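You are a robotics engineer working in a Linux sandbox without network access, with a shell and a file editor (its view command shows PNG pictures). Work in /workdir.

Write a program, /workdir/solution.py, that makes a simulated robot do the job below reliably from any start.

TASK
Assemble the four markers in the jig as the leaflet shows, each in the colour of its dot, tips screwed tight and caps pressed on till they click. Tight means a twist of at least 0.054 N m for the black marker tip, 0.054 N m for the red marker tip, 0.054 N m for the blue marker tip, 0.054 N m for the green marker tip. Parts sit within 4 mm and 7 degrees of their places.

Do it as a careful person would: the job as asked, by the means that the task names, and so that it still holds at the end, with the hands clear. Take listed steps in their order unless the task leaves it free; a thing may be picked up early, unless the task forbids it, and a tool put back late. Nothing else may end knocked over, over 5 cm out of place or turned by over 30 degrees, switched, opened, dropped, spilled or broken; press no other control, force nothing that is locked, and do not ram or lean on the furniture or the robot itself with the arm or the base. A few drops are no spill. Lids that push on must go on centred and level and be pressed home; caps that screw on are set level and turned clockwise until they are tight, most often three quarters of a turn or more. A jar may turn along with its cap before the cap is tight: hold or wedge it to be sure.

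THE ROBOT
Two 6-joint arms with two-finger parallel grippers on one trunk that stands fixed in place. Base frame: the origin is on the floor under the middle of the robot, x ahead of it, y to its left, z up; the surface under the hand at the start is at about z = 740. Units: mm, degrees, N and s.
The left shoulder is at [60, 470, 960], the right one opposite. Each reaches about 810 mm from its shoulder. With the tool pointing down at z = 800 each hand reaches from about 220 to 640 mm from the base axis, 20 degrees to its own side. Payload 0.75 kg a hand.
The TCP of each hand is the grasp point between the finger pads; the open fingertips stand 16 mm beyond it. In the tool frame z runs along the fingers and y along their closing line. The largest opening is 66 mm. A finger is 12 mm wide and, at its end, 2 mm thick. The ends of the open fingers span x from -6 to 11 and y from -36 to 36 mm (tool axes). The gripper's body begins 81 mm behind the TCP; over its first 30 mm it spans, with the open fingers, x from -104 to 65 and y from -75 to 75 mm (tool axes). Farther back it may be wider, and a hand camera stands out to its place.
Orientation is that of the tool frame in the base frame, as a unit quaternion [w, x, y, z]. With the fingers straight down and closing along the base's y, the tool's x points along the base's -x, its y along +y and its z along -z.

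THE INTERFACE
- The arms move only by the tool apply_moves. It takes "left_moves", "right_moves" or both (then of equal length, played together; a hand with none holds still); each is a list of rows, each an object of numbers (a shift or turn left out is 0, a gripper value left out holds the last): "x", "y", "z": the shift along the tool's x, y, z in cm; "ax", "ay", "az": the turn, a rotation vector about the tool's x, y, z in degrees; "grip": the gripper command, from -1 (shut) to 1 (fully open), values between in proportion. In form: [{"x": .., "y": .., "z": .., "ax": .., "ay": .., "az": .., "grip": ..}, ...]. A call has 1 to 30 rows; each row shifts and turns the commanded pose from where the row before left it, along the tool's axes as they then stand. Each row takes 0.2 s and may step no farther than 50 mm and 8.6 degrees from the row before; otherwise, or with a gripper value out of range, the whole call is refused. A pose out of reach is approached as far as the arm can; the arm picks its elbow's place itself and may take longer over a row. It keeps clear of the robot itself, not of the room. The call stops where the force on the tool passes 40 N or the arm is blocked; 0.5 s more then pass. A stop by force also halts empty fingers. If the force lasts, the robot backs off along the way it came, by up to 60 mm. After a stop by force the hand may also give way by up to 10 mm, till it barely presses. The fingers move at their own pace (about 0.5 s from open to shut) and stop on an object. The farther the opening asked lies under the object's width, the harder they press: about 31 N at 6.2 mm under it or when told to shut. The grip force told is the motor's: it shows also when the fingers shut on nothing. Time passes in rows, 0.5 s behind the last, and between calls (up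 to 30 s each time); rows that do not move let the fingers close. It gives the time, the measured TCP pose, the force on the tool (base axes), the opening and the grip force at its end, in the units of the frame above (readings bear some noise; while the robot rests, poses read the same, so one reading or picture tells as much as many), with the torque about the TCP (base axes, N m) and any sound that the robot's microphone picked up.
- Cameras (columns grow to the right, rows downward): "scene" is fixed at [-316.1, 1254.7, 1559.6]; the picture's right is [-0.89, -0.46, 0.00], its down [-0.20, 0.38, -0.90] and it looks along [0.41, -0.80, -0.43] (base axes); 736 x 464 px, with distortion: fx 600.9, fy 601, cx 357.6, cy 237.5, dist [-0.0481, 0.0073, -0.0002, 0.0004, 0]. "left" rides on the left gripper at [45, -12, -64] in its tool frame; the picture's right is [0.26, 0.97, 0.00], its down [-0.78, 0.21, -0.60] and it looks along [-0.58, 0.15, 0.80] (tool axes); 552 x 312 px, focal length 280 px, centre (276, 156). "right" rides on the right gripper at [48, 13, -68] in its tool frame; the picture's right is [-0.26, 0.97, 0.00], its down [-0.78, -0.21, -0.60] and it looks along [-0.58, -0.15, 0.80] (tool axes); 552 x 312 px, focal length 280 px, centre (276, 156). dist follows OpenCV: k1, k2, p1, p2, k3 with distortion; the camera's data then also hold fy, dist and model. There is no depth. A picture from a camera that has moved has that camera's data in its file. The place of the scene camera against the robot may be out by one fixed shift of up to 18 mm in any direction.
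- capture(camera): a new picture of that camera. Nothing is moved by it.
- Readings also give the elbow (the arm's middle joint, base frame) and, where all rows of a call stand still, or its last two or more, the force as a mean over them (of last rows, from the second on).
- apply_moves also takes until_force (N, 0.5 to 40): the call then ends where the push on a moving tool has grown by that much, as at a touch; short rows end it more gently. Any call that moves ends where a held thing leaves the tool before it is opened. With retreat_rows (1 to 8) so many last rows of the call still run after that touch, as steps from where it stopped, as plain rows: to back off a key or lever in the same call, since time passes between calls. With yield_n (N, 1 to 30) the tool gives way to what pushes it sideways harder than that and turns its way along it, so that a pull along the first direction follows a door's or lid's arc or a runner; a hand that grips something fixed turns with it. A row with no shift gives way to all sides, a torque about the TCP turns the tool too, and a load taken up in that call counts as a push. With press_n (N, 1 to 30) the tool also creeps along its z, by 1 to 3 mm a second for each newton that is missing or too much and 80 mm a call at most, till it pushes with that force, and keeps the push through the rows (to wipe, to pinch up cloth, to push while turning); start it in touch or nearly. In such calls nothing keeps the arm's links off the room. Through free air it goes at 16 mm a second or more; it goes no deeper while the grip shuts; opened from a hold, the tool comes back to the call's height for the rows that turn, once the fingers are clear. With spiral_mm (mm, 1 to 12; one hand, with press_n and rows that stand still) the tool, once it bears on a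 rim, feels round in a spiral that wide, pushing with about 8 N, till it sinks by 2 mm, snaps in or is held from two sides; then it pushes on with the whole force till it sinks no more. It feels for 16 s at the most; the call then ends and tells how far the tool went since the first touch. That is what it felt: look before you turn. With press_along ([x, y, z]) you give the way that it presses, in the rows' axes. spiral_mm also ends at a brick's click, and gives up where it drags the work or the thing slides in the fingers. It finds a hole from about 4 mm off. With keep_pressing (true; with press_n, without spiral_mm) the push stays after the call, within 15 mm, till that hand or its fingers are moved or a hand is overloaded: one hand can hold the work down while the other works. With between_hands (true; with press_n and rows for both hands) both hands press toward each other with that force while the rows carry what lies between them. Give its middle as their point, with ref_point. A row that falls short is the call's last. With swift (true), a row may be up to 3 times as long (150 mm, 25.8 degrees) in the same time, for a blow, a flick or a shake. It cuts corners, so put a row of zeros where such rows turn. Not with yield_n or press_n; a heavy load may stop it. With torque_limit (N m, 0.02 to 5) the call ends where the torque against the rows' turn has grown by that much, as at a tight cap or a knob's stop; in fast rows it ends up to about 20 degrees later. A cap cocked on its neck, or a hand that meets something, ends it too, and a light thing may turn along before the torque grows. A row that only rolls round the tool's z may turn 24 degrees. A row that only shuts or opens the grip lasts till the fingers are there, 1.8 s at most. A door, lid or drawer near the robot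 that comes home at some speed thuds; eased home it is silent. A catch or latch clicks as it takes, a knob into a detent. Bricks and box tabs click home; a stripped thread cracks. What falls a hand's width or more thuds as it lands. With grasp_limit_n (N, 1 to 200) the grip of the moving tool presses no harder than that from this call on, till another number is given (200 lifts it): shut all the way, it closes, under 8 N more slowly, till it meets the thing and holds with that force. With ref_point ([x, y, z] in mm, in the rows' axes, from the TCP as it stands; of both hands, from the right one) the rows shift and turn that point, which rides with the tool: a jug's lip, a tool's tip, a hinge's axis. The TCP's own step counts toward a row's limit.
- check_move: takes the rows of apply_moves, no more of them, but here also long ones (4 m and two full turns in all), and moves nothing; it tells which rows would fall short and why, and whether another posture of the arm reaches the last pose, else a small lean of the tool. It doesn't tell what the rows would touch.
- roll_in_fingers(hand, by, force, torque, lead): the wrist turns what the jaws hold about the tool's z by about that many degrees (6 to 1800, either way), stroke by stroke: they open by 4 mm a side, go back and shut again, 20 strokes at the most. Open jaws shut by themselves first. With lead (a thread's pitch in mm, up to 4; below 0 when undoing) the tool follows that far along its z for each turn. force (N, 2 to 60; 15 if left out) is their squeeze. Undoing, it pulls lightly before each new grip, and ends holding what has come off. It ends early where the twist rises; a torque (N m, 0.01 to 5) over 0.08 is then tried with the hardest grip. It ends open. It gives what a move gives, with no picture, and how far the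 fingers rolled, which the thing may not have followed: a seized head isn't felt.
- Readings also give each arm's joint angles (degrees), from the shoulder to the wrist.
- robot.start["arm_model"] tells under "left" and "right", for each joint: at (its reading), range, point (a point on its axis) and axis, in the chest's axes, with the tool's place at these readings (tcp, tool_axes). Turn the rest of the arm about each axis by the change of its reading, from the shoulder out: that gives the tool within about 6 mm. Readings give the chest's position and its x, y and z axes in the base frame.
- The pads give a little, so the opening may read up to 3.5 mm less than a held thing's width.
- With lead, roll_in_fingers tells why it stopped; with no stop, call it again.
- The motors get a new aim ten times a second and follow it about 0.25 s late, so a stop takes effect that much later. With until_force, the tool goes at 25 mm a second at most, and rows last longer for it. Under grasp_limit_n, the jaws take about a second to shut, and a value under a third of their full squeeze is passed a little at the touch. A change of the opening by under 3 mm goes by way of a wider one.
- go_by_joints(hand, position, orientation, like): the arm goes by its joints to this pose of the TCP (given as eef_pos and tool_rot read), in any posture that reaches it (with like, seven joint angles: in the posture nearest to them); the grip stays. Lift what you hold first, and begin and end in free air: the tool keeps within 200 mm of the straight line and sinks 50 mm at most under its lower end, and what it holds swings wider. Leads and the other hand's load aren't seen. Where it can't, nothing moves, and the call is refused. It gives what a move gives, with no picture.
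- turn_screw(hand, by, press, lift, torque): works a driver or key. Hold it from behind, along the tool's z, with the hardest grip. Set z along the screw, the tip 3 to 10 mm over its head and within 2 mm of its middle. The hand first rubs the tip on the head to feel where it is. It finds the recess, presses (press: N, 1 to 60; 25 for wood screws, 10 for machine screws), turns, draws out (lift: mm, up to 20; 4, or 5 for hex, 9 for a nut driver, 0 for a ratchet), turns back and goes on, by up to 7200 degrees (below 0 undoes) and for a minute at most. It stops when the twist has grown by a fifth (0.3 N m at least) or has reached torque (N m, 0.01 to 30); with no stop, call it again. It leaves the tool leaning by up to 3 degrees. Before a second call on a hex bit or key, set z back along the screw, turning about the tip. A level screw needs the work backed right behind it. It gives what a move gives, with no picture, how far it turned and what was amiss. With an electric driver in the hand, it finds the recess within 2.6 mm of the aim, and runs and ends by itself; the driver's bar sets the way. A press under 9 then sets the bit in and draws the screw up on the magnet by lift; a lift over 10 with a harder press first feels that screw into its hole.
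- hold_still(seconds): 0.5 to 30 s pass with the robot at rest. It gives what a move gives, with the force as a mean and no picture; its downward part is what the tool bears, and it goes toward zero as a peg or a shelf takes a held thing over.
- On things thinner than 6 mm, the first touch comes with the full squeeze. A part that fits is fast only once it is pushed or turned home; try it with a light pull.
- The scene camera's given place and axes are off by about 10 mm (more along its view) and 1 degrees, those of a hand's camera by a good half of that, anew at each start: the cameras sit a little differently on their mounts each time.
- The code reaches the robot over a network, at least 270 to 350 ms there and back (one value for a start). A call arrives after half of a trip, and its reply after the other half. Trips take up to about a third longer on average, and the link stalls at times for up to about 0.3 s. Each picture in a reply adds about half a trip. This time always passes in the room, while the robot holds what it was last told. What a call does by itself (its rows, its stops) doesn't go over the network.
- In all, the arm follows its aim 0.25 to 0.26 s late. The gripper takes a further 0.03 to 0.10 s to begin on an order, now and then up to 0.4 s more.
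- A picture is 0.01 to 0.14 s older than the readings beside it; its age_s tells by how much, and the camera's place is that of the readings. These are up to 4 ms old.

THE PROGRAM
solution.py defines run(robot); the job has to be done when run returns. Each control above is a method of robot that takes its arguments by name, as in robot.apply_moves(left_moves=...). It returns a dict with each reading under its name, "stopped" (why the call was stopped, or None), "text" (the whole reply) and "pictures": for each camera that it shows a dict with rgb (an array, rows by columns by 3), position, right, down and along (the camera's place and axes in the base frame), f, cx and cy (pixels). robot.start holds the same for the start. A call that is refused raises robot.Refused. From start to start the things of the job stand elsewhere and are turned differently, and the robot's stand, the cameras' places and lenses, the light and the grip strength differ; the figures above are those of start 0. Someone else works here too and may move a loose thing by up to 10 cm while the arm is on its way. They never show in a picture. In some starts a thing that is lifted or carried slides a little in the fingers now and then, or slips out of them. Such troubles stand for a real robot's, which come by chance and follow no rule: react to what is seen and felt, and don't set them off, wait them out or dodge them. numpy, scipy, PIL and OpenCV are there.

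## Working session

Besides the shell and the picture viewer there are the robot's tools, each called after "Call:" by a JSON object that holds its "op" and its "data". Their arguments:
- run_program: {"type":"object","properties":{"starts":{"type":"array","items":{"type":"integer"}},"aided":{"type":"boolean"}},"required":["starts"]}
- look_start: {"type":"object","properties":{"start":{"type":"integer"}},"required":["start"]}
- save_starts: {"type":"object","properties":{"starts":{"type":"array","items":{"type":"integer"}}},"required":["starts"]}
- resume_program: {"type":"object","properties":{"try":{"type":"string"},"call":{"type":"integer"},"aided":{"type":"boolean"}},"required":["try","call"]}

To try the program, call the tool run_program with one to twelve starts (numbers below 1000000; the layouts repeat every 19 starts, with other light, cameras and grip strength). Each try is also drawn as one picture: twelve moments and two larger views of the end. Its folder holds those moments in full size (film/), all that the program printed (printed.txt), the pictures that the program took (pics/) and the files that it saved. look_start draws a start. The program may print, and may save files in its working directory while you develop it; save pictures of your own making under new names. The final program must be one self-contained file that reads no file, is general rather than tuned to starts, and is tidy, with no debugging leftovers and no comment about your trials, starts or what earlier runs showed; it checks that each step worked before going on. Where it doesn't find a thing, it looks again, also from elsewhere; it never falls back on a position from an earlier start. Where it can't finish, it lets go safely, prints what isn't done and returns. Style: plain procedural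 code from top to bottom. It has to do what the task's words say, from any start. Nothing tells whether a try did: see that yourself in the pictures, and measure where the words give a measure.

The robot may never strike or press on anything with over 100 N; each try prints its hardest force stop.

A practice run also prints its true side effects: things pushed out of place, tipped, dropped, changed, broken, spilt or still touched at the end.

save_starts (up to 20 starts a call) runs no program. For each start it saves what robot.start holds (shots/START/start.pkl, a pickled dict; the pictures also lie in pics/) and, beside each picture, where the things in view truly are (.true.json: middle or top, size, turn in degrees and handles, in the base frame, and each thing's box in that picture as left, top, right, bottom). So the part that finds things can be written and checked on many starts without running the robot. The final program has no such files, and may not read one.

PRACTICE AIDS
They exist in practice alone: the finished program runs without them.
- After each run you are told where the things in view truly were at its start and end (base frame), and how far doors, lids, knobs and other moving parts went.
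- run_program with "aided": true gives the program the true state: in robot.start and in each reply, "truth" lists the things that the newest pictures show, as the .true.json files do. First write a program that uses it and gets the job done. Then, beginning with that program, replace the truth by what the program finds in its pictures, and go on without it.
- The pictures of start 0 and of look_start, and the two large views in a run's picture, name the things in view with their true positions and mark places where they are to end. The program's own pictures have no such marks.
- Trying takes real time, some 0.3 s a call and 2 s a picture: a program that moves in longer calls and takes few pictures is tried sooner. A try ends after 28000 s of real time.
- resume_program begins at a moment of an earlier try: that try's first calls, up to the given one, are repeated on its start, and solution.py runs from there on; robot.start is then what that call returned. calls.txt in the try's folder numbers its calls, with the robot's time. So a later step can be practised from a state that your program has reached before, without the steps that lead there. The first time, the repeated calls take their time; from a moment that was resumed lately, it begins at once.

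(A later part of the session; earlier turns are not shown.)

```bash
cd /workdir && wc -l src/*.py && cat src/a_head.py src/b_kin.py src/d_move.py
```

```text
  104 src/a_head.py
   76 src/b_kin.py
  410 src/c_vis.py
  173 src/d_move.py
   83 src/e_look.py
  117 src/f_plan.py
  132 src/g_track.py
  260 src/h_do.py
   92 src/z_dev.py
 1447 total
"""Assemble four markers in their jig: barrels, ink cores, screwed tips, pressed caps.

Lengths are in mm and angles in degrees. A thing is a dict with its kind, its colour, the
middle of its foot "o" and its axes "R", whose z runs from the foot to the top.
"""
from itertools import product

import cv2
import numpy as np
from scipy.optimize import minimize
from scipy.spatial import cKDTree
from scipy.spatial.transform import Rotation

# ---------------------------------------------------------------- the kit

TABLE = 740.0
UP = np.array([0.0, 0.0, 1.0])
COLOURS = ("black", "red", "blue", "green")
PARTS = ("barrel", "core", "tip", "cap")

# Outlines of the round bodies as (height, radius, paint of the stretch that begins here).
AIR, INK, WHITE, GREY, DARK = range(5)
PROFILE = {
    "barrel": [(0, 0, INK), (0, 10.5, INK), (3.8, 10.9, WHITE), (56.2, 10.9, INK),
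               (75.2, 10.9, WHITE), (78, 11.0, WHITE), (78, 7.7, DARK), (4, 7.5, DARK), (4, 0, AIR)],
    "core": [(0, 0, INK), (0, 6.9, INK), (86, 6.9, INK), (86, 0, AIR)],
    "tip": [(0, 0, DARK), (0, 10.7, INK), (19.9, 10.7, INK), (19.9, 8.0, WHITE), (28, 8.1, WHITE),
            (43.7, 3.0, INK), (52, 1.6, INK), (52, 0, AIR)],
    "cap": [(0, 0, INK), (0, 11.3, INK), (41, 11.1, INK), (41, 0, AIR)],
    "socket": [(16, 17, GREY), (42.4, 17, WHITE), (42.4, 12.8, DARK), (16, 11.5, DARK), (16, 0, AIR)],
    "dot": [(16.6, 8.4, INK), (16.6, 0, AIR)],
}
LENGTH = {"barrel": 78, "core": 86, "tip": 52, "cap": 41, "socket": 42, "dot": 17}
RADIUS = {"barrel": 11, "core": 7, "tip": 10.6, "cap": 11.5, "socket": 17, "dot": 8.4}
SOCKET_PITCH = 75.0
DOT_OFFSET = -31.1
RACK_FLOOR, RACK_TOP = 6.0, 18.0
# Heights over the table of a part's foot: where it meets its base, is let go and ends up.
MOUTH = {"barrel": 42, "core": 94, "tip": 106, "cap": 138}
RELEASE = {"barrel": 18, "core": 31, "tip": 96, "cap": 114}
SEAT = {"barrel": 16, "core": 20, "tip": 94, "cap": 114}
THREAD_TURN, THREAD_RISE = 900, 4.0
# How high over its foot a part is held.
GRIP = {"barrel": 64, "core": 72, "tip": 13, "cap": 28}

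# Places that tell the kinds apart, as (across, toward the camera, height): in the ink, free of
# ink (below it, above it, to either side) and in plain white or grey.
PROBES = {
    "barrel": ([(a, b, z) for z in (66, 61, 70) for a, b in ((0, 11), (-6, 9), (6, 9))],
               [[(a, 12, 50) for a in (-4, 0, 4)], [(a, 9.4, 78) for a in (-3, 0, 3)],
                [(-15, 4, z) for z in (60, 66, 72)], [(15, 4, z) for z in (60, 66, 72)]],
               [(a, 9, z) for z in (12, 30, 48) for a in (-5, 5)] + [(-9.4, 0, 78), (9.4, 0, 78)]),
    "core": ([(a, 0, z) for z in (50, 20, 35, 65, 82) for a in (0, -3, 3)],
             [[(a, 11, -3) for a in (-3, 0, 3)], [(a, -10, 90) for a in (-3, 0, 3)],
              [(-10, 0, z) for z in (25, 50, 75)], [(10, 0, z) for z in (25, 50, 75)]], []),
    "tip": ([(a, b, z) for z in (11, 6, 16) for a, b in ((0, 10), (-6, 8), (6, 8))],
            [[(a, 14, -3) for a in (-4, 0, 4)], [(a, 5, 29) for a in (-2, 0, 2)],
             [(-14.5, 2, z) for z in (4, 10, 16)], [(14.5, 2, z) for z in (4, 10, 16)]],
            [(a, 5, z) for z in (27, 33) for a in (-3, 0, 3)]),
    "cap": ([(a, b, z) for b, z in ((0, 20), (7, 3), (3, 12), (-3, 29), (-7, 38)) for a in (0, -7, 7)],
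            [[(a, 14.5, -3) for a in (-4, 0, 4)], [(a, -14.5, 44) for a in (-4, 0, 4)],
             [(-15, 0, z) for z in (8, 20, 33)], [(15, 0, z) for z in (8, 20, 33)]], []),
    "dot": ([(a, b, 16.6) for a, b in ((0, 0), (-5, 0), (5, 0), (0, -5), (0, 5))],
            [[(a, b, 16.6)] * 3 for a, b in ((0, 12.5), (0, -12.5), (-12, 0), (12, 0))],
            [(a, b, 16.6) for a in (-9, 9) for b in (-9, 9)]),
}
SEEN = 0.45  # the share of its outline that has to fit for a thing to count as seen

# ---------------------------------------------------------------- the robot

SIDE = {"left": 1, "right": -1}
UPPER_ARM, FOREARM, HAND = 305.9, 300.0, 199.8
# A finger's edges as the hand camera sees them; y counts from the inner face of its tip.
FINGER_EDGES = np.array([[(14.1, 16.6, -16.2), (7.7, 2.5, 16)], [(7.7, 0, 16), (-2.1, 0, 16.1)],
                         [(-2.1, 0, 16.1), (-17.5, 4.3, -26.2)]])
FINGER_ROOT = np.array([(x, y, z) for x in (-30, 24) for y in (6, 28) for z in (-44, -58)])
# The gripper as balls (x, y, z, radius); the y of a finger's ball counts from its inner face.
FINGER_BALLS = np.array([(3, 1, 13, 4.5), (2, 4, 3, 7), (0, 8, -10, 11), (0, 12, -28, 16),
                         (12, 15, -48, 14), (-12, 15, -48, 14)])
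BODY_BALLS = np.array([(0, y, -75, 20) for y in (-60, -30, 0, 30, 60)]
                      + [(56, -15, -84, 16), (56, 15, -84, 16), (-95, 0, -115, 32), (-50, 0, -105, 25),
                         (0, 0, -120, 35), (0, 0, -160, 35), (0, 0, -200, 40)])
PAD = np.array([1.5, 0.0, 11.0])
HOVER = 60.0
ALL_ROUND = range(0, 360, 15)
LOWEST_JOINTS = np.array([-120, -80, 12, -173, 8, -173])
HIGHEST_JOINTS = np.array([120, 80.5, 160, 173, 125, 173])
JOINT_MARGIN = np.array([10, 1.5, 6, 20, 5, 5])
# Each joint's stiffness (N m for a radian), its friction (degrees), and how much it sags and
# how much more it rubs for each metre of the hand's lever.
STIFFNESS = np.array([43, 200, 200, 78, 37, 10.4])
FRICTION = np.array([0.12, 0.22, 0.33, 0.19, 0.24, 0.15])
SAG = np.array([0, 2.9, 1.1, 4.4, 4.0, 0])
RUB = np.array([0, 1.75, 0, 0, 0, 0])
# How far off may be: the camera's place and turn on the hand, the joints' zeros, the arm's foot.
CALIBRATION_SPREAD = np.array([6, 6, 6, 0.5, 0.5, 0.5, 2, 0.7, 0.7, 5, 1.5, 4, 3, 3, 3])
# Where the left hand looks from, as (x, y, z, heading, tilt).
SURVEY_POSES = [(330, 340, 960, -35, 15), (520, 430, 1010, -90, 0), (280, 130, 1060, -55, 0), (330, 60, 930, -25, 0),
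                (420, 130, 1010, 75, 0), (240, 90, 1060, -10, 0), (240, 250, 1060, -5, 0), (240, 400, 1060, 0, -5)]

ARMS = {"left": {}, "right": {}}
THINGS = {}
NOW = {}


# ---------------------------------------------------------------- geometry and kinematics

def unit(v):
    return v / (np.linalg.norm(v, axis=-1, keepdims=True) + 1e-12)


def turn(*vector):
    return Rotation.from_rotvec(vector, degrees=True).as_matrix()


def angle_between(a, b):
    return np.degrees(np.arccos(np.clip(a @ b, -1, 1)))


def heading_of(v):
    return np.degrees(np.arctan2(v[1], v[0]))


def part_axes(bearing, lean):
    return turn(0, 0, bearing) @ turn(0, lean, 0)


def tool_axes(heading, tilt):
    """Fingers down, leaning toward the heading by the tilt, closing level."""
    return part_axes(heading, 180 - tilt)


def forward(hand, q):
    upper = turn(0, 0, q[0]) @ turn(0, q[1], 0)
    fore = upper @ turn(0, q[2], 0)
    R = fore @ turn(0, 0, q[3]) @ turn(0, q[4], 0) @ turn(0, 0, q[5])
    return ARMS[hand]["shoulder"] + UPPER_ARM * upper[:, 2] + FOREARM * fore[:, 2] + HAND * R[:, 2], R


def inverse(hand, p, R):
    """Joint angles for a tool pose; a pose out of reach comes out with a straight elbow."""
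    wrist = p - HAND * R[:, 2] - ARMS[hand]["shoulder"]
    elbow = np.arccos(np.clip((wrist @ wrist - UPPER_ARM ** 2 - FOREARM ** 2) / (2 * UPPER_ARM * FOREARM), -1, 1))
    lean = (np.arctan2(np.hypot(*wrist[:2]), wrist[2])
            - np.arctan2(FOREARM * np.sin(elbow), UPPER_ARM + FOREARM * np.cos(elbow)))
    q = np.degrees([np.arctan2(wrist[1], wrist[0]), lean, elbow])
    W = (turn(0, 0, q[0]) @ turn(0, q[1] + q[2], 0)).T @ R
    rolls = np.degrees([np.arctan2(W[1, 2], W[0, 2]), np.arctan2(W[2, 1], -W[2, 0])])
    return np.r_[q, rolls[0], angle_between(W[:, 2], UP), rolls[1]]


def true_pose(hand, q):
    """Where the tool truly is when the motors read q."""
    calibration = ARMS[hand]["calibration"]
    p, R = forward(hand, q + calibration[6:12])
    return p + calibration[12:], R


def joints_for(hand, p, R):
    """What the motors have to read for the tool to be truly at this pose."""
    calibration = ARMS[hand]["calibration"]
    return inverse(hand, p - calibration[12:], R) - calibration[6:12]


def read_pose(hand):
    w, x, y, z = NOW["reading"][hand + "_tool_rot"]
    return np.array(NOW["reading"][hand + "_eef_pos"], float), Rotation.from_quat([x, y, z, w]).as_matrix()


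def joints(hand):
    return inverse(hand, *read_pose(hand))


def tool(hand):
    return true_pose(hand, joints(hand))


def opening(hand):
    return NOW["reading"][hand + "_grip_width"]



# ---------------------------------------------------------------- room to move

def points_of(thing):
    """Points all over a thing's outside."""
    points = []
    for body in bodies_of(thing):
        length, radius = LENGTH[body["kind"]], RADIUS[body["kind"]]
        shell = [(radius * np.cos(a), radius * np.sin(a), z)
                 for a in np.arange(8) * np.pi / 4 for z in np.linspace(length, 0, length // 10)]
        points.append(body["o"] + shell @ body["R"].T)
    if thing["kind"] == "jig":
        points.append(thing["o"] + table_grid(7.5, 16, (-150, 151), (-45, 46)) @ thing["R"].T)
    return np.vstack(points)


def obstacles(*spared, coming=()):
    """All that is or will be on the table but for the spared things, and the robot's own platform."""
    points = [points_of(thing) for thing in (*THINGS.values(), *coming)
              if not thing.get("lost") and all(thing is not other for other in spared)]
    return cKDTree(np.vstack(points + [NOW["racks"], NOW["leaflet"], table_grid(15, 834, (100, 161))]))


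def gripper_balls(p, R, width, held=None):
    """Middles and radii of the balls that fill the gripper and the part that it holds."""
    fingers = FINGER_BALLS + [0, width / 2, 0, 0]
    balls = [fingers, fingers * [1, -1, 1, 1], BODY_BALLS]
    if held:
        radius = RADIUS[held["kind"]]
        balls += [np.r_[point_on(held, z), radius] for z in np.linspace(radius, LENGTH[held["kind"]] - radius, 5)]
    balls = np.vstack(balls)
    return p + balls[:, :3] @ R.T, balls[:, 3]


def clearance(room, p, R, width, held=None):
    middles, radii = gripper_balls(p, R, width, held)
    over_table = np.where(radii < 8, 99, middles[:, 2] - TABLE)
    return (np.minimum(room.query(middles)[0], over_table) - radii).min()


def reachable(hand, p, R):
    q = joints_for(hand, p, R)
    return np.all((q > LOWEST_JOINTS + JOINT_MARGIN) & (q < HIGHEST_JOINTS - JOINT_MARGIN))


def within_reach(hand, p, R):
    """The place drawn toward the shoulder as far as the arm needs."""
    wrist = p - HAND * R[:, 2] - ARMS[hand]["shoulder"] - ARMS[hand]["calibration"][12:]
    excess = np.hypot(*wrist[:2]) - np.sqrt(598 ** 2 - wrist[2] ** 2)
    return p - max(excess, 0) * unit(wrist * [1, 1, 0])


# ---------------------------------------------------------------- moving

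def send(hand, rows):
    """Play rows; False where the robot stopped on the way."""
    for first in range(0, len(rows), 30):
        reading = NOW["reading"] = NOW["robot"].apply_moves(**{hand + "_moves": rows[first:first + 30]})
        NOW["heard"] += str(reading.get("heard", ""))
        if reading["stopped"] or any("out of reach" in name for name in reading):
            ARMS[hand]["aim"] = read_pose(hand)
            return False
    return True


def command(hand, aims):
    """Turn aims for the joints into rows and play them."""
    rows = []
    for q in aims:
        p0, R0 = ARMS[hand]["aim"]
        allowed = np.clip(q, LOWEST_JOINTS, HIGHEST_JOINTS)
        allowed[1] -= (allowed[2] - q[2]) / 2
        p, R = ARMS[hand]["aim"] = forward(hand, allowed)
        spin = Rotation.from_matrix(R0.T @ R).as_rotvec(degrees=True)
        only_rolls = np.allclose(np.r_[p - p0, spin[:2]], 0, atol=1e-6)
        count = int(max(np.linalg.norm(p - p0) / 48, np.linalg.norm(spin) / (23 if only_rolls else 8.4))) + 1
        for i in range(count):
            row = np.r_[(p - p0) @ R0 @ turn(*spin * i / count) / 10, spin] / count
            rows.append(dict(zip(("x", "y", "z", "ax", "ay", "az"), row.round(5).tolist())))
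    return send(hand, rows)


def set_jaws(hand, width):
    return send(hand, [{"grip": float(np.clip(width / 33 - 1, -1, 1))}])


def levers(hand, q, depth):
    """How many metres a point on the tool's axis moves for a radian of each joint."""
    places = np.array([p + depth * R[:, 2] for p, R in (forward(hand, q + step) for step in 0.01 * np.eye(7, 6))])
    return (places[:6] - places[6]) / np.radians(0.01) / 1000


def aim_for(hand, q, step=0, force=(0, 0, 0)):
    """The aim that brings the soft joints to q by this last step while the pads exert a force."""
    weight = levers(hand, q, -100)[:, 2]
    strain = np.degrees(levers(hand, q, PAD[2]) @ force / STIFFNESS)
    way = np.clip(step / 0.1 + np.clip(strain / 0.1, -1, 1), -1, 1)
    return q + SAG * weight + strain + (FRICTION + RUB * abs(weight)) * way


def follow(hand, path, free=True):
    """Lead the joints along a path; in free air, learn from where they come to rest."""
    steps = np.diff([joints(hand), *path], axis=0) * min(len(path), 3)
    aims = [aim_for(hand, q, step) for q, step in zip(path, steps)]
    rest = aim_for(hand, path[-1])
    if not command(hand, aims + [aims[-1]] * 2 + [rest]):
        return False
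    if free and reachable(hand, *true_pose(hand, path[-1])):
        ARMS[hand]["aim"] = forward(hand, rest - 0.25 * np.clip(path[-1] - joints(hand), -1, 1))
    return True


def glide(hand, p, R, pace=15, free=True):
    """Go straight to a true pose, so many mm a row."""
    p0, R0 = tool(hand)
    spin = Rotation.from_matrix(R @ R0.T).as_rotvec(degrees=True)
    count = int(max(np.linalg.norm(p - p0) / pace, np.linalg.norm(spin) / 7)) + 1
    shares = np.arange(1, count + 1) / count
    return follow(hand, [joints_for(hand, p0 + (p - p0) * s, turn(*spin * s) @ R0) for s in shares], free)


def settle(hand, p, R, point=PAD, tolerance=1.2):
    """Correct until this point of the tool is where the pose has it; False if something is in the way."""
    for attempt in range(8):
        here, axes = tool(hand)
        miss = here + axes @ point - p - R @ point
        if np.hypot(*miss[:2]) < tolerance * 1.1 ** attempt and abs(miss[2]) < 1.2 + tolerance:
            break
        if attempt > 1 and np.linalg.norm(miss) > 7 or not glide(hand, p, R):
            return False
    return True


def draw_back(hand):
    p, R = tool(hand)
    glide(hand, within_reach(hand, p - HOVER * R[:, 2], R), R, 12)


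def travel(hand, p, R):
    """Go to a pose by a way that leads over everything on the table and keeps off the leaflet."""
    held = ARMS[hand]["held"]
    floor = 20 + max([TABLE + 95] + [point_on(part, LENGTH[part["kind"]])[2]
                                     for part in THINGS.values() if part.get("fitted")])
    leaflet = cKDTree(NOW["leaflet"])
    (p0, R0), q0, q1 = tool(hand), joints(hand), joints_for(hand, p, R)
    wrist0, wrist1 = p0 - HAND * R0[:, 2], p - HAND * R[:, 2]
    stops = [q0]
    for s in np.linspace(0, 1, int(max(np.linalg.norm(p - p0) / 40, abs(q1 - q0).max() / 15)) + 2):
        shoulder_to_elbow = joints_for(hand, wrist0 + s * (wrist1 - wrist0) + HAND * R[:, 2], R)[:3]
        here, axes = true_pose(hand, np.r_[shoulder_to_elbow, q0[3:] + s * (q1 - q0)[3:]])
        middles, radii = gripper_balls(here, axes, opening(hand), held)
        here = within_reach(hand, here + UP * max(0, floor - (middles[:, 2] - radii).min()), axes)
        for _ in range(20):
            if 0 < s < 1 and clearance(leaflet, here, axes, opening(hand), held) < 25:
                here = here - [10, 0, 0]
        stops.append(joints_for(hand, here, axes))
    stops = np.array(stops + [q1])
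    poses = [forward(hand, q) for q in stops]
    rows = np.cumsum([0] + [max(np.linalg.norm(b[0] - a[0]) / 30, Rotation.from_matrix(b[1] @ a[1].T).magnitude() * 8)
                            for a, b in zip(poses, poses[1:])])
    times = np.r_[min(0.4, rows[-1]), np.arange(1.2, rows[-1] - 1.0, 1.0), np.maximum(rows[-1] - [0.6, 0.2, 0], 0.4)]
    return follow(hand, np.array([np.interp(times, rows, column) for column in stops.T]).T)


def park(hand):
    p, R = np.array([280.0, 460 * SIDE[hand], 1050]), tool_axes(0, 0)
    if np.linalg.norm(tool(hand)[0] - p) > 40:
        travel(hand, p, R)


def other_hand(hand):
    return "left" if hand == "right" else "right"
```

```bash
cd /workdir && cat src/h_do.py src/z_dev.py
```

```text
# ---------------------------------------------------------------- handling

def approach(hand, part, R):
    """Bring the open fingers round a part by sight; False where it is gone or out of their reach."""
    park(other_hand(hand))
    set_jaws(hand, jaw_width(part["kind"]))
    if not travel(hand, within_reach(hand, grip_place(part, R) - HOVER * R[:, 2], R), R):
        return False
    for steps in ([(HOVER - 10, 4), (0, 2)], [(0, 1.2)]):
        part["lost"] = not sight(look(hand), part)
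        for back, tolerance in steps:
            if part["lost"] or not settle(hand, within_reach(hand, grip_place(part, R) - back * R[:, 2], R), R, PAD, tolerance):
                draw_back(hand)
                return False
    return True


def pick(hand, part, R):
    """Take a part with the tool turned so and lift it; False where that came to nothing."""
    kind = part["kind"]
    if not approach(hand, part, R):
        return False
    set_jaws(hand, 0)
    part["lost"] = True
    if not holds(hand, kind):
        let_go(hand, kind)
        return False
    p, R = tool(hand)
    axis = part["R"][:, 2] @ R
    swing = np.degrees(np.arctan2(axis[0], axis[2]))
    ARMS[hand]["held"] = new_thing(kind, part["colour"], (part["o"] - p) @ R * [1, 0, 1], turn(0, swing, 0))
    glide(hand, p + 35 * UP, R, 8)
    return True


def holding_pose(hand, R, goal):
    """The tool pose near these axes that has the held part in the goal's pose."""
    held = ARMS[hand]["held"]
    axis, wanted = R @ held["R"][:, 2], goal["R"][:, 2]
    R = turn(*unit(np.cross(axis, wanted)) * angle_between(axis, wanted)) @ R
    return goal["o"] - R @ held["o"], R


def still_held(hand, part):
    """Feel and see that the part is in the fingers; if it fell, note where."""
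    if not holds(hand, part["kind"]):
        part.update(o=middle_of(carried(hand)[0]) * [1, 1, 0] + TABLE * UP, R=np.eye(3))
        let_go(hand, part["kind"])
        return False
    return sight_held(look(hand))


def let_go(hand, kind):
    ARMS[hand]["held"] = None
    set_jaws(hand, jaw_width(kind))
    draw_back(hand)


def set_down(hand, part, R, goal):
    """Put the held part on the table."""
    p, R = holding_pose(hand, R, goal)
    for _ in range(3):
        if not holds(hand, part["kind"]) or travel(hand, p + 30 * UP, R):
            break
    seen = still_held(hand, part)
    if ARMS[hand]["held"]:
        p, R = holding_pose(hand, R, goal)
        settle(hand, p + 5 * UP, R, PAD, 3)
        glide(hand, p - 2 * UP, R, 3, free=False)
        part.update(o=np.r_[carried(hand)[0]["o"][:2], goal["o"][2]], R=goal["R"], lost=not seen)
        let_go(hand, part["kind"])


def put_aside(hand):
    """Get rid of the held part gently, wherever there is room."""
    held = ARMS[hand]["held"]
    part, room = THINGS[held["kind"], held["colour"]], obstacles()
    pitch = np.degrees(np.arctan2(-held["R"][0, 2], -held["R"][2, 2]))
    for rest in sum(rests_for(part), []):
        _, R = best_stance(hand, room, rest, pitch)
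        if R is not None:
            return set_down(hand, part, R, rest)
    p, R = tool(hand)
    glide(hand, p - UP * (points_of(carried(hand)[0])[:, 2].min() - TABLE - RACK_TOP), R, 5, free=False)
    let_go(hand, part["kind"])


def viewpoint(hand, p, R, mouth):
    """A place near p from which the camera sees the mouth past the fingers and the held part."""
    view, held, room = dict(ARMS[hand]["view"], opening=opening(hand)), ARMS[hand]["held"], obstacles()
    place_camera(view)
    view = on_the_hand(view)
    rings = mouth + [(19 * np.cos(a), 19 * np.sin(a), z) for a in np.arange(8) * np.pi / 4 for z in (0, -25)]
    places = p + np.vstack([table_grid(10, z, (-150, 151), (-150, 151)) for z in (0, 25, 50)])
    pixels = project(view, (rings - places[:, None]) @ R).reshape(-1, 2)
    seen = (sample(view["free"], pixels) > 0.9) & (paints_seen(view, [held], pixels)[0] == AIR)
    for place in places[np.argsort(np.linalg.norm(places - p, axis=1) - 400 * seen.reshape(-1, 16).mean(axis=1))]:
        if reachable(hand, place, R) and clearance(room, place, R, opening(hand), held) > 15:
            return place
    return p


def base_of(part):
    """What a part goes into or onto."""
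    if part["kind"] == "barrel":
        return THINGS["jig", None]
    return THINGS["tip" if part["kind"] == "cap" else "barrel", part["colour"]]


def at_mouth(part):
    """The part as it stands when it is about to enter its base."""
    base = seat_of(part) if part["kind"] == "barrel" else base_of(part)
    foot = np.r_[base["o"][:2], THINGS["jig", None]["o"][2] + MOUTH[part["kind"]]]
    return new_thing(part["kind"], part["colour"], foot)


def enter(hand, part, R):
    """Line the held part up over its base by sight and lead it in; False where it did not enter."""
    p, R = holding_pose(hand, R, at_mouth(part))
    arrived = travel(hand, viewpoint(hand, p + 22 * UP, R, at_mouth(part)["o"]), R)
    if not still_held(hand, part) or not arrived:
        return False
    if not sight(ARMS[hand]["view"], base_of(part)):
        look_around()
        park(other_hand(hand))
        return False
    p, R = holding_pose(hand, R, at_mouth(part))
    for _ in range(3):
        glide(hand, p + 14 * UP, R, 10)
        if not still_held(hand, part):
            return False
        p, R = holding_pose(hand, R, at_mouth(part))
        if settle(hand, p + 4 * UP, R, ARMS[hand]["held"]["o"], 0.8) and holds(hand, part["kind"]):
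            glide(hand, p - 7 * UP, R, 3, free=False)
            if tool(hand)[0][2] < p[2] - 3.5:
                return True
    glide(hand, p + 14 * UP, R, 10)
    return False


def press(hand):
    """Push the gripped cap down, harder each time; True once it clicks."""
    for share in (0.3, 0.45, 0.6):
        if "snap" not in NOW["heard"]:
            q, force = joints(hand), -UP * share * NOW["reading"][hand + "_grip_force"]
            if command(hand, [aim_for(hand, q, 0, force * s) for s in (0.3, 0.6, 0.8, 1, 1)]):
                command(hand, [aim_for(hand, joints(hand), 0, force * s) for s in (0.4, 0)])
    return "snap" in NOW["heard"]


def insert(hand, part, R):
    """Put the held part into or onto its marker."""
    kind = part["kind"]
    if not any(ARMS[hand]["held"] and enter(hand, part, R) for _ in range(4)):
        return
    NOW["heard"] = ""
    p, R = holding_pose(hand, R, at_mouth(part))
    glide(hand, p - (MOUTH[kind] - RELEASE[kind]) * UP, R, 4, free=False)
    fast = press(hand) if kind == "cap" else kind != "tip"
    let_go(hand, kind)
    part.update(at_mouth(part), fitted=True, turned=0)
    part["o"][2] += SEAT[kind] - MOUTH[kind] + THREAD_RISE * (kind == "tip")
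    part["lost"] = not (sight(look(hand), part) and in_place(part))
    part["fast"] = fast


def press_home(cap):
    """Take hold of a cap that sits on its tip and press it on."""
    _, hand, R, _ = plan_carry(cap, cap)
    if hand and approach(hand, cap, R):
        NOW["heard"] = ""
        set_jaws(hand, 0)
        cap["fast"] = holds(hand, "cap") and press(hand)
        let_go(hand, "cap")


def stroke(hand, path, force):
    """Grip the tip, turn it along the path while bearing on it and let go; False where that failed."""
    set_jaws(hand, 0)
    force = force * NOW["reading"][hand + "_grip_force"]
    aims = [aim_for(hand, path[0], 0, force * s) for s in (0.4, 0.8, 1)]
    aims += [aim_for(hand, q, 3 * step, force) for q, step in zip(path[1:], np.diff(path, axis=0))]
    done = holds(hand, "tip") and command(hand, aims) and command(hand, [aim_for(hand, path[-1], 0, force * s) for s in (0.5, 0)])
    set_jaws(hand, 34)
    return done


def screw(tip):
    """Turn a tip home. Pressing down and sideways wedges the barrel in its socket, so that it
    turns along only under a greater twist than the tip needs."""
    hand, tilt, headings = plan_strokes(tip)
    if not hand or not approach(hand, tip, tool_axes(headings[0], tilt)):
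        return
    sweep = headings[0] - headings[-1]
    headings = np.linspace(headings[0], headings[-1], int(sweep / (8 if tilt else 20)) + 2)
    sideways = unit(np.cross(UP, tip["o"] - ARMS[hand]["shoulder"]))
    while not tip["fast"] and not tip["lost"]:
        poses = [stroke_pose(tip, heading, tilt) for heading in headings]
        path = [joints_for(hand, *pose) for pose in poses]
        force = -0.3 * UP if tip["turned"] + sweep < THREAD_TURN + 50 else 0.08 * sideways - 0.45 * UP
        if not (settle(hand, *poses[0]) and stroke(hand, path, force) and follow(hand, path[-2::-1])):
            break
        tip["o"] = tip["o"] - UP * THREAD_RISE * np.clip(THREAD_TURN - tip["turned"], 0, sweep) / THREAD_TURN
        tip["turned"] += sweep
        tip["lost"] = not sight(look(hand), tip)
        tip["fast"] = tip["turned"] > THREAD_TURN + 250
    draw_back(hand)


def finished(part):
    return part.get("fitted") and not part["lost"] and (part.get("fast") or part["kind"] in ("barrel", "core"))


def advance(part):
    """Take the next step that a part needs, whatever has become of it."""
    if part["lost"]:
        find_again(part)
    elif part.get("fitted"):
        screw(part) if part["kind"] == "tip" else press_home(part)
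    else:
        hand, take, put, goal = plan_move(part)
        if hand and pick(hand, part, take):
            insert(hand, part, put) if goal.get("fitted") else set_down(hand, part, put, goal)
            if ARMS[hand]["held"]:
                put_aside(hand)


def fetch_early(part):
    """Bring a part to the front if the markers will stand in the way of taking it."""
    markers = [seat_of(THINGS[kind, colour]) for kind in PARTS[:PARTS.index(part["kind"]) + 1] for colour in COLOURS]
    for rest in rests_for(part)[0][:1]:
        cost, hand, take, put = plan_carry(part, rest)
        if cost + 8 < plan_carry(part, rest, markers)[0] and pick(hand, part, take):
            set_down(hand, part, put, rest)


def remoteness(colour):
    return min(np.linalg.norm(seat_of(THINGS["barrel", colour])["o"] - arm["shoulder"]) for arm in ARMS.values())


def run(robot):
    wake(robot)
    survey()
    for key in product(PARTS, COLOURS):
        if not THINGS[key]["lost"] or find_again(THINGS[key]):
            fetch_early(THINGS[key])
    colours = sorted(COLOURS, key=remoteness, reverse=True)
    for kind in PARTS:
        for colour in list(colours):
            part = THINGS[kind, colour]
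            for _ in range(10):
                if not finished(part):
                    advance(part)
            if not finished(part):
                print(f"Not done: the {colour} marker, from its {kind} on.")
                colours.remove(colour)
    for hand in ARMS:
        park(hand)


# ================================================================ development log (not in the final file)
import pickle, sys, copy, traceback, time, types
LOG = []; OUT = []; TR = {}; DEV = dict(n=0, rel={})
def fmt(x):
    if isinstance(x, dict): return f"{x.get('colour')}-{x['kind']}" if 'kind' in x else 'view'
    if isinstance(x, np.ndarray):
        if x.shape == (3, 3): return f"<h{np.degrees(np.arctan2(-x[0,1], x[1,1])):.0f} t{angle_between(-x[:,2], UP):.0f}>"
        return '[' + ' '.join(f'{v:.1f}' for v in x.ravel()[:8]) + ']'
    if isinstance(x, (tuple, list)): return '(' + ' '.join(fmt(v) for v in (x if len(x) < 6 else [x[0], x[-1]])) + ')'
    return f'{x:.3g}' if isinstance(x, float) else str(x)
def say(*a):
    OUT.append(f"{DEV['n']:4d} {NOW['reading']['clock']:6.1f} " + ' '.join(fmt(x) for x in a))
def tru(thing):
    t = TR.get((thing['kind'], thing['colour']))
    return f"T{'' if t['n'] == DEV['n'] else '(old)'} {[int(v) for v in t['centre'][:2]]} z{t['foot_top_z'][0]:.0f} y{t['yaw']:.0f} t{t['tilt']:.0f}" if t else ''
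def wrap_robot(robot):
    def call(name):
        def f(**kw):
            r = getattr(robot, name)(**kw); DEV['n'] += 1
            for th in r.get('truth', []):
                n = th['name'].split(); TR[n[-1], n[0] if len(n) > 2 else None] = dict(th, n=DEV['n'])
            LOG.append((name, DEV['n'], {k: v for k, v in r.items() if k != 'pictures'}))
            odd = {k: v for k, v in r.items() if k not in robot.start and 'joints allow' not in k and 'mean force' not in k and k not in ('truth', 'taken', 'stops so far') and 'stopped in' not in k}
            if r.get('stopped') or odd: say('!!', r.get('stopped'), str(odd)[:200])
            return r
        return f
    return types.SimpleNamespace(start=robot.start, Refused=robot.Refused, **{n: call(n) for n in ('apply_moves', 'capture', 'hold_still', 'check_move')})
def trace(name, before=None, after=None):
    if name not in globals(): return
    f = globals()[name]
    def g(*a, **k):
        s = before(*a, **k) if before else None
        r = f(*a, **k)
        if after: after(r, s, *a, **k)
        return r
    globals()[name] = g
def state():
    return copy.deepcopy(({h: {k: v for k, v in a.items() if k != 'view'} for h, a in ARMS.items()}, THINGS, {k: v for k, v in NOW.items() if k != 'robot'}))
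def slim(v): return {k: x for k, x in v.items() if k not in ('rgb', 'light', 'like', 'free', 'room')}
def after_look(r, s, hand): r['n'] = DEV['n']; LOG.append(('view', DEV['n'], slim(r), copy.deepcopy(THINGS), copy.deepcopy(ARMS[hand]['held'])))
def after_fit(r, s, views, guesses, others, spread):
    LOG.append(('fit', DEV['n'], [slim(v) for v in views], copy.deepcopy(guesses[0]), copy.deepcopy(others), spread, (), copy.deepcopy(r))); DEV['q'] = r[1]
def after_sight(r, s, view, thing, *a, **k):
    rel = ''; c = thing['colour']
    b, t = TR.get(('barrel', c)), TR.get(('tip', c))
    if thing['kind'] == 'tip' and thing.get('fitted') and b and t and b['n'] == t['n'] == DEV['n']:
        d = b['yaw'] - t['yaw']; d0, last, turned = DEV['rel'].get(c, (d, 0, 0)) if thing['turned'] else (d, 0, 0)
        last += (d - d0 - last + 30) % 360 - 30; DEV['rel'][c] = d0, last, thing['turned']
        rel = f"rel {last:.0f}/{thing['turned']:.0f} barrel y{b['yaw']:.0f} z{b['foot_top_z'][0]:.0f}"
    say('  sight', thing, bool(r), f"q{DEV['q']:.2f}", thing['o'], 'd', thing['o'] - s, tru(thing), rel)
def pitch(h): return np.degrees(np.arctan2(h['R'][0, 2], -h['R'][2, 2]))
def after_held(r, s, view):
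    h = ARMS[view['hand']]['held']; say('  held', h, bool(r), f"q{DEV['q']:.2f}", h['o'], 'd', h['o'] - s['o'], f'dpitch {pitch(h) - pitch(s):.1f}', 'mid', point_on(carried(view['hand'])[0], LENGTH[h['kind']] / 2), tru(h))
def after_follow(r, s, hand, path, free=True, *a, **k): LOG.append(('follow', DEV['n'], hand, s, np.array(path), joints(hand), free, r))
def after_settle(r, s, hand, p, R, point=PAD, tol=1.0):
    a, b = tool(hand); say('  settle', r, DEV['n'] - s, a + b @ point - p - R @ point)
def after_glide(r, s, hand, p, R, pace=15, free=True):
    if not free: say('  touch', tool(hand)[0] - p, 'F', np.array(NOW['reading'][hand + '_ft_force']))
def after_command(r, s, hand, aims, *a, **k): LOG.append(('command', DEV['n'], hand, aims[-1], joints(hand)))
def after_stroke(r, s, hand, path, push, *a):
    C = [x for x in LOG if x[0] == 'command' and x[1] > s]
    if not C: return say('  stroke missed')
    c = C[0]; rd = [x for x in LOG if x[0] == 'apply_moves' and x[1] == c[1]][0][2]
    LOG.append(('stroke', DEV['n'], hand, np.array(path), push, rd, c, r))
    (a, A), (b, B) = true_pose(hand, c[4]), true_pose(hand, path[-1])
    say('  stroke', r, push * rd[hand + '_grip_force'], 'twist', float(np.dot(rd[hand + '_moment'], A[:, 2]) / A[2, 2]), 'F', np.array(rd[hand + '_ft_force']), 'off', a - b, 'w', rd[hand + '_grip_width'], rd[hand + '_grip_force'])
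trace('look', None, after_look); trace('best_fit', None, after_fit)
trace('sight', lambda v, t, *a, **k: t['o'].copy(), after_sight)
trace('sight_held', lambda v: dict(ARMS[v['hand']]['held']), after_held)
trace('follow', lambda h, *a, **k: joints(h), after_follow)
trace('settle', lambda *a, **k: DEV['n'], after_settle); trace('glide', None, after_glide); trace('command', None, after_command)
trace('stroke', lambda *a, **k: DEV['n'], after_stroke)
for _n in ('plan_move', 'plan_strokes', 'pick', 'find_again', 'enter', 'press'):
    trace(_n, None, lambda r, s, *a, _n=_n, **k: say(' ' + _n, *a, '->', r))
trace('inspect', lambda p, g: g['o'].copy(), lambda r, s, p, g: say(' inspect', p, s, '->', r, 'mid', middle_of(p), 'axis', p['R'][:, 2], p.get('fitted'), tru(p)))
for _n in ('insert', 'set_down', 'put_aside', 'look_around', 'press_home', 'screw'):
    trace(_n, lambda *a, _n=_n, **k: say(' ' + _n, *a))
trace('advance', lambda part: (say('ADVANCE', part), LOG.append(('state', DEV['n'], state()))))
trace('survey', None, lambda r, s: LOG.append(('state', DEV['n'], state())))
_run = run
def run(robot):
    LOG.append(('start', 0, {k: v for k, v in robot.start.items() if k != 'pictures'})); t0 = time.process_time()
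    try:
        _run(wrap_robot(robot))
    except BaseException:
        OUT.append(traceback.format_exc()); print(OUT[-1].splitlines()[-1])
    finally:
        OUT.append(f'cpu {time.process_time() - t0:.0f}')
        LOG.append(('state', DEV['n'], state()))
        open('out.txt', 'w').write('\n'.join(OUT) + '\n'); pickle.dump(LOG, open('log.pkl', 'wb'))
```

```bash
cd /workdir && cat src/f_plan.py src/g_track.py
```

```text
# ---------------------------------------------------------------- planning

def seat_of(part):
    """The part as it has to stand in the jig."""
    jig = THINGS["jig", None]
    offset = [(COLOURS.index(part["colour"]) - 1.5) * SOCKET_PITCH, 0, SEAT[part["kind"]]]
    return new_thing(part["kind"], part["colour"], jig["o"] + jig["R"] @ offset)


def marker(colour):
    """The parts that are in this colour's socket."""
    return [THINGS[kind, colour] for kind in PARTS if THINGS[kind, colour].get("fitted")]


def jaw_width(kind):
    return 2 * RADIUS[kind] + 16


def grip_place(part, R):
    """Where the TCP is when the pads hold a part."""
    return np.maximum(point_on(part, GRIP[part["kind"]]), [-np.inf, -np.inf, TABLE + 10]) - R @ PAD


def best_stance(hand, room, part, pitch, limit=np.inf):
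    """The best way to hold a part with its axis at this angle to the fingers: (cost, tool axes)."""
    lean, bearing = angle_between(part["R"][:, 2], UP), heading_of(part["R"][:, 2])
    stances = [(bearing, pitch - lean), (bearing + 180, pitch + lean)]
    if not 8 < lean < 172:
        stances = [(heading, pitch if lean < 90 else pitch % 360 - 180) for heading in ALL_ROUND]
    rise = UP * (MOUTH[part["kind"]] - SEAT[part["kind"]] + 22 if part.get("fitted") else 35)
    best = np.inf, None
    for heading, tilt in stances:
        if abs(tilt) > 70 or (tilt / 12) ** 2 > limit:
            continue
        R = tool_axes(heading, tilt)
        p = grip_place(part, R)
        if all(reachable(hand, p + shift, R) for shift in (0, rise, -HOVER * R[:, 2])):
            gap = min(clearance(room, p + shift, R, jaw_width(part["kind"]))
                      for shift in (0, rise, -HOVER / 2 * R[:, 2], -HOVER * R[:, 2]))
            q = joints_for(hand, p, R)
            cost = np.sum(np.square([tilt / 12, max(0, 16 - gap) / 3, max(0, 40 - q[2]) / 10, q[3] / 50, q[5] / 90]))
            if gap > 1 and cost < best[0]:
                best = cost, R
    return best


def plan_carry(part, goal, coming=()):
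    """How to take a part and bring it into the goal's pose: (cost, hand, axes to take, axes to put)."""
    itself = THINGS[part["kind"], part["colour"]]
    room = obstacles(itself, coming=coming)
    room_at_goal = obstacles(itself, *marker(part["colour"])) if goal.get("fitted") else room
    best = np.inf, None, None, None
    for pitch in sorted(range(-160, 161, 5), key=abs):
        for hand in ARMS:
            take = best_stance(hand, room, part, pitch, best[0])
            if take[0] < best[0]:
                put = best_stance(hand, room_at_goal, goal, pitch, best[0] - take[0])
                if take[0] + put[0] < best[0]:
                    best = take[0] + put[0], hand, take[1], put[1]
    return best


def rests_for(part):
    """Poses for a part on the bare table near both arms, standing ones first, the best first."""
    spots, kind = NOW["bare"], part["kind"]
    room = obstacles(THINGS[kind, part["colour"]]).query(spots + 20 * UP)[0]
    farthest = np.max([np.linalg.norm((spots - arm["shoulder"])[:, :2], axis=1) for arm in ARMS.values()], axis=0)
    cost = np.where(room > 30, np.maximum(farthest, 560) / 2 - np.minimum(room, 70), np.inf)
    standing, lying = [], []
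    while len(standing) < 8 and np.isfinite(cost).any():
        best = cost.argmin()
        standing.append(new_thing(kind, part["colour"], spots[best]))
        for R in (part_axes(bearing, 90) for bearing in (120, 240) if room[best] > LENGTH[kind] / 2 + 12):
            lying.append(new_thing(kind, part["colour"], spots[best] + RADIUS[kind] * UP - LENGTH[kind] / 2 * R[:, 2], R))
        cost[np.linalg.norm(spots - spots[best], axis=1) < 40] = np.inf
    return standing, lying


def plan_move(part):
    """The next carry of a part, into the jig or to where it can be taken anew: (hand, take, put, goal)."""
    seat = dict(seat_of(part), fitted=True)
    cost, *direct = plan_carry(part, seat)
    standing, lying = rests_for(part)
    for rest in standing if cost > 18 else []:
        first, *carry = plan_carry(part, rest)
        if first + 12 < cost and first + 12 + plan_carry(rest, seat)[0] < cost:
            return *carry, rest
    for rest in lying if cost == np.inf else []:
        first, *carry = plan_carry(part, rest)
        if first < cost and plan_carry(rest, standing[0])[0] < cost:
            return *carry, rest
    return *direct, seat


def stroke_pose(tip, heading, tilt):
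    R = tool_axes(heading, tilt)
    return point_on(tip, GRIP["tip"]) - R @ (PAD * [tilt > 0, 1, 1]), R


def plan_strokes(tip):
    """The hand, the tilt and the falling headings for the longest clockwise strokes round a tip."""
    room = obstacles(*marker(tip["colour"]))
    best = np.inf, None, None, None
    for hand, arm in ARMS.items():
        for tilt in range(0, 66, 5):
            run, last = [], None
            for heading in heading_of(tip["o"] - arm["shoulder"]) - np.arange(-155, 156, 5):
                p, R = stroke_pose(tip, heading, tilt)
                q = joints_for(hand, p, R)
                good = reachable(hand, p, R) and q[2] > 26 and clearance(room, p, R, jaw_width("tip")) > 8
                run = (run if run and abs(q - last).max() < 20 else []) + [heading] if good else []
                last = q
                if len(run) > 3 and 220 / len(run) + tilt / 6 < best[0]:
                    best = 220 / len(run) + tilt / 6, hand, tilt, run
    return best[1:]


# ---------------------------------------------------------------- keeping track

def carried(hand):
    """The held part in the base frame, as a list of one or none."""
    held, (p, R) = ARMS[hand]["held"], tool(hand)
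    return [dict(held, o=p + R @ held["o"], R=R @ held["R"])] if held else []


def best_fit(views, guesses, others, spread):
    """The best that refining makes of these guesses, from near by and from farther off."""
    return max((refine(views, guess, others, spread, reaches) for guess in guesses
                for reaches in ((3, 1.5, 1, 0.6), (10, 6, 3, 1.5, 1, 0.6))), key=lambda fit: fit[1])


def sight(view, thing):
    """Correct a thing's place from a view; False where it is not about there."""
    found, quality = best_fit([view], [thing], neighbours(thing) + carried(view["hand"]), [10, 10, 1.5, 0, 0, 5])
    if quality > SEEN:
        thing.update(found)
    return quality > SEEN


def holds(hand, kind):
    return abs(opening(hand) - 2 * RADIUS[kind] + 1.2) < 3


def sight_held(view):
    """Correct how the held part lies in the fingers; False where it does not show there."""
    arm = ARMS[view["hand"]]
    guesses = [dict(arm["held"]) for _ in range(5)]
    for guess, swing in zip(guesses, (0, -12, 12, -28, 28)):
        shift_thing(guess, np.array([0, 0, 0, 0, swing, 0]), PAD)
    found, quality = best_fit([on_the_hand(view)], guesses[:1], [], [3, 0.5, 8, 1, 8, 0.5])
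    if quality < 0.6:
        found, quality = best_fit([on_the_hand(view)], guesses, [], [8, 0.5, 30, 2, 20, 1])
    if quality > SEEN:
        arm["held"] = found
    return quality > SEEN


def views_around(point):
    """Close views of a point from three sides, by the nearer hand."""
    hand = min(ARMS, key=lambda name: np.linalg.norm(point - ARMS[name]["shoulder"]))
    room, outward, views = obstacles(), heading_of(point - ARMS[hand]["shoulder"]), []
    park(other_hand(hand))
    set_jaws(hand, 66)
    for side in (-1, 0, 1):
        for swing, tilt, distance in product((100, 70, 45, 25, 10), (0, 15, 30, 45), (190, 230, 280)):
            R = tool_axes(outward + side * swing, tilt)
            p = point - R @ [46 - 0.45 * distance, 0, 0.89 * distance - 66]
            if reachable(hand, p, R) and clearance(room, p, R, 66) > 20:
                travel(hand, p, R)
                views.append(look(hand))
                break
    return views


def unexplained(view, colour):
    """The view without the ink of this colour that the known things account for."""
    bodies = [body for thing in THINGS.values() if not thing.get("lost") for body in bodies_of(thing)]
    rows, columns = np.nonzero((view["like"][colour] * view["free"])[::2, ::2] > 0.2)
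    paint, owner = paints_seen(view, bodies, 2 * np.c_[columns, rows])
    same = np.array([body["colour"] == colour for body in bodies])[owner]
    known = np.zeros_like(view["free"])
    known[2 * rows, 2 * columns] = (paint == INK) & same | (paint == DARK) & (colour == "black")
    rest = view["like"][colour] * (1 - cv2.dilate(known, np.ones((5, 5))))
    return dict(view, like={**view["like"], colour: rest})


def likely_poses(views, part, spots, step):
    """Poses in which a part may stand or lie over these spots of the table, the likeliest first."""
    kind, colour = part["kind"], part["colour"]
    views, poses = [unexplained(view, colour) for view in views], []
    for bearing, lean, height in [(0, 0, 0), (0, 180, LENGTH[kind])] + [(b, 90, RADIUS[kind]) for b in range(0, 360, step)]:
        R = part_axes(bearing, lean)
        feet = np.vstack([spots + UP * (height + floor) for floor in (0, RACK_FLOOR, RACK_TOP - 1)])
        poses += [(rating, new_thing(kind, colour, foot, R)) for rating, foot in best_places(views, kind, colour, feet, R[:, 2], 2)]
    return [pose for rating, pose in sorted(poses, key=lambda entry: -entry[0]) if rating > 0.05]


def inspect(part, guess):
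    """Look closely for a part at and around a guess; True where it is found there."""
    for _ in range(2):
        centre = middle_of(guess)
        views = views_around(centre)
        if not views:
            return False
        spots = centre * [1, 1, 0] + table_grid(3, TABLE, (-150, 150), (-150, 150))
        guess, quality = max((best_fit(views, [pose], neighbours(pose), [20, 20, 20, 30, 30, 30])
                              for pose in [guess] + likely_poses(views, part, spots, 15)[:8]), key=lambda fit: fit[1])
        if quality < SEEN:
            return False
        if np.linalg.norm(middle_of(guess) - centre) < 30:
            break
    upright = angle_between(guess["R"][:, 2], UP) < 8
    part.update(o=guess["o"], R=np.eye(3) if upright else guess["R"], lost=False)
    part["fitted"] = upright and in_place(part)
    return True


def in_place(part):
    miss = part["o"] - seat_of(part)["o"]
    return np.hypot(*miss[:2]) < 7 and abs(miss[2] - 2) < 6


def look_around():
    """Look over the table again with the free hands, and follow the jig if it has moved."""
    views = [view for hand in ARMS if not ARMS[hand]["held"] for view in survey_views(hand)]
    jig = THINGS["jig", None]
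    found, quality = best_fit(views, [jig, find_jig(views) or jig], neighbours(jig), [20, 20, 0, 0, 0, 10])
    if quality > SEEN:
        for part in (part for colour in COLOURS for part in marker(colour)):
            part["o"] = found["o"] + found["R"] @ jig["R"].T @ (part["o"] - jig["o"])
        jig.update(found)
    if len(views) == 2 * len(SURVEY_POSES):
        NOW.update(racks=find_racks(views), bare=find_bare_table(views))
    return views


def find_again(part):
    """Look for a part where it was last, then all over the table."""
    if inspect(part, part):
        return True
    guesses = likely_poses(look_around(), part, table_grid(4, TABLE), 30)
    guesses = [part] * part.get("fitted", False) + guesses
    for _ in range(4):
        if guesses and inspect(part, guesses[0]):
            return True
        guesses = [guess for guess in guesses if np.linalg.norm(middle_of(guess) - middle_of(guesses[0])) > 60]
    return False
```

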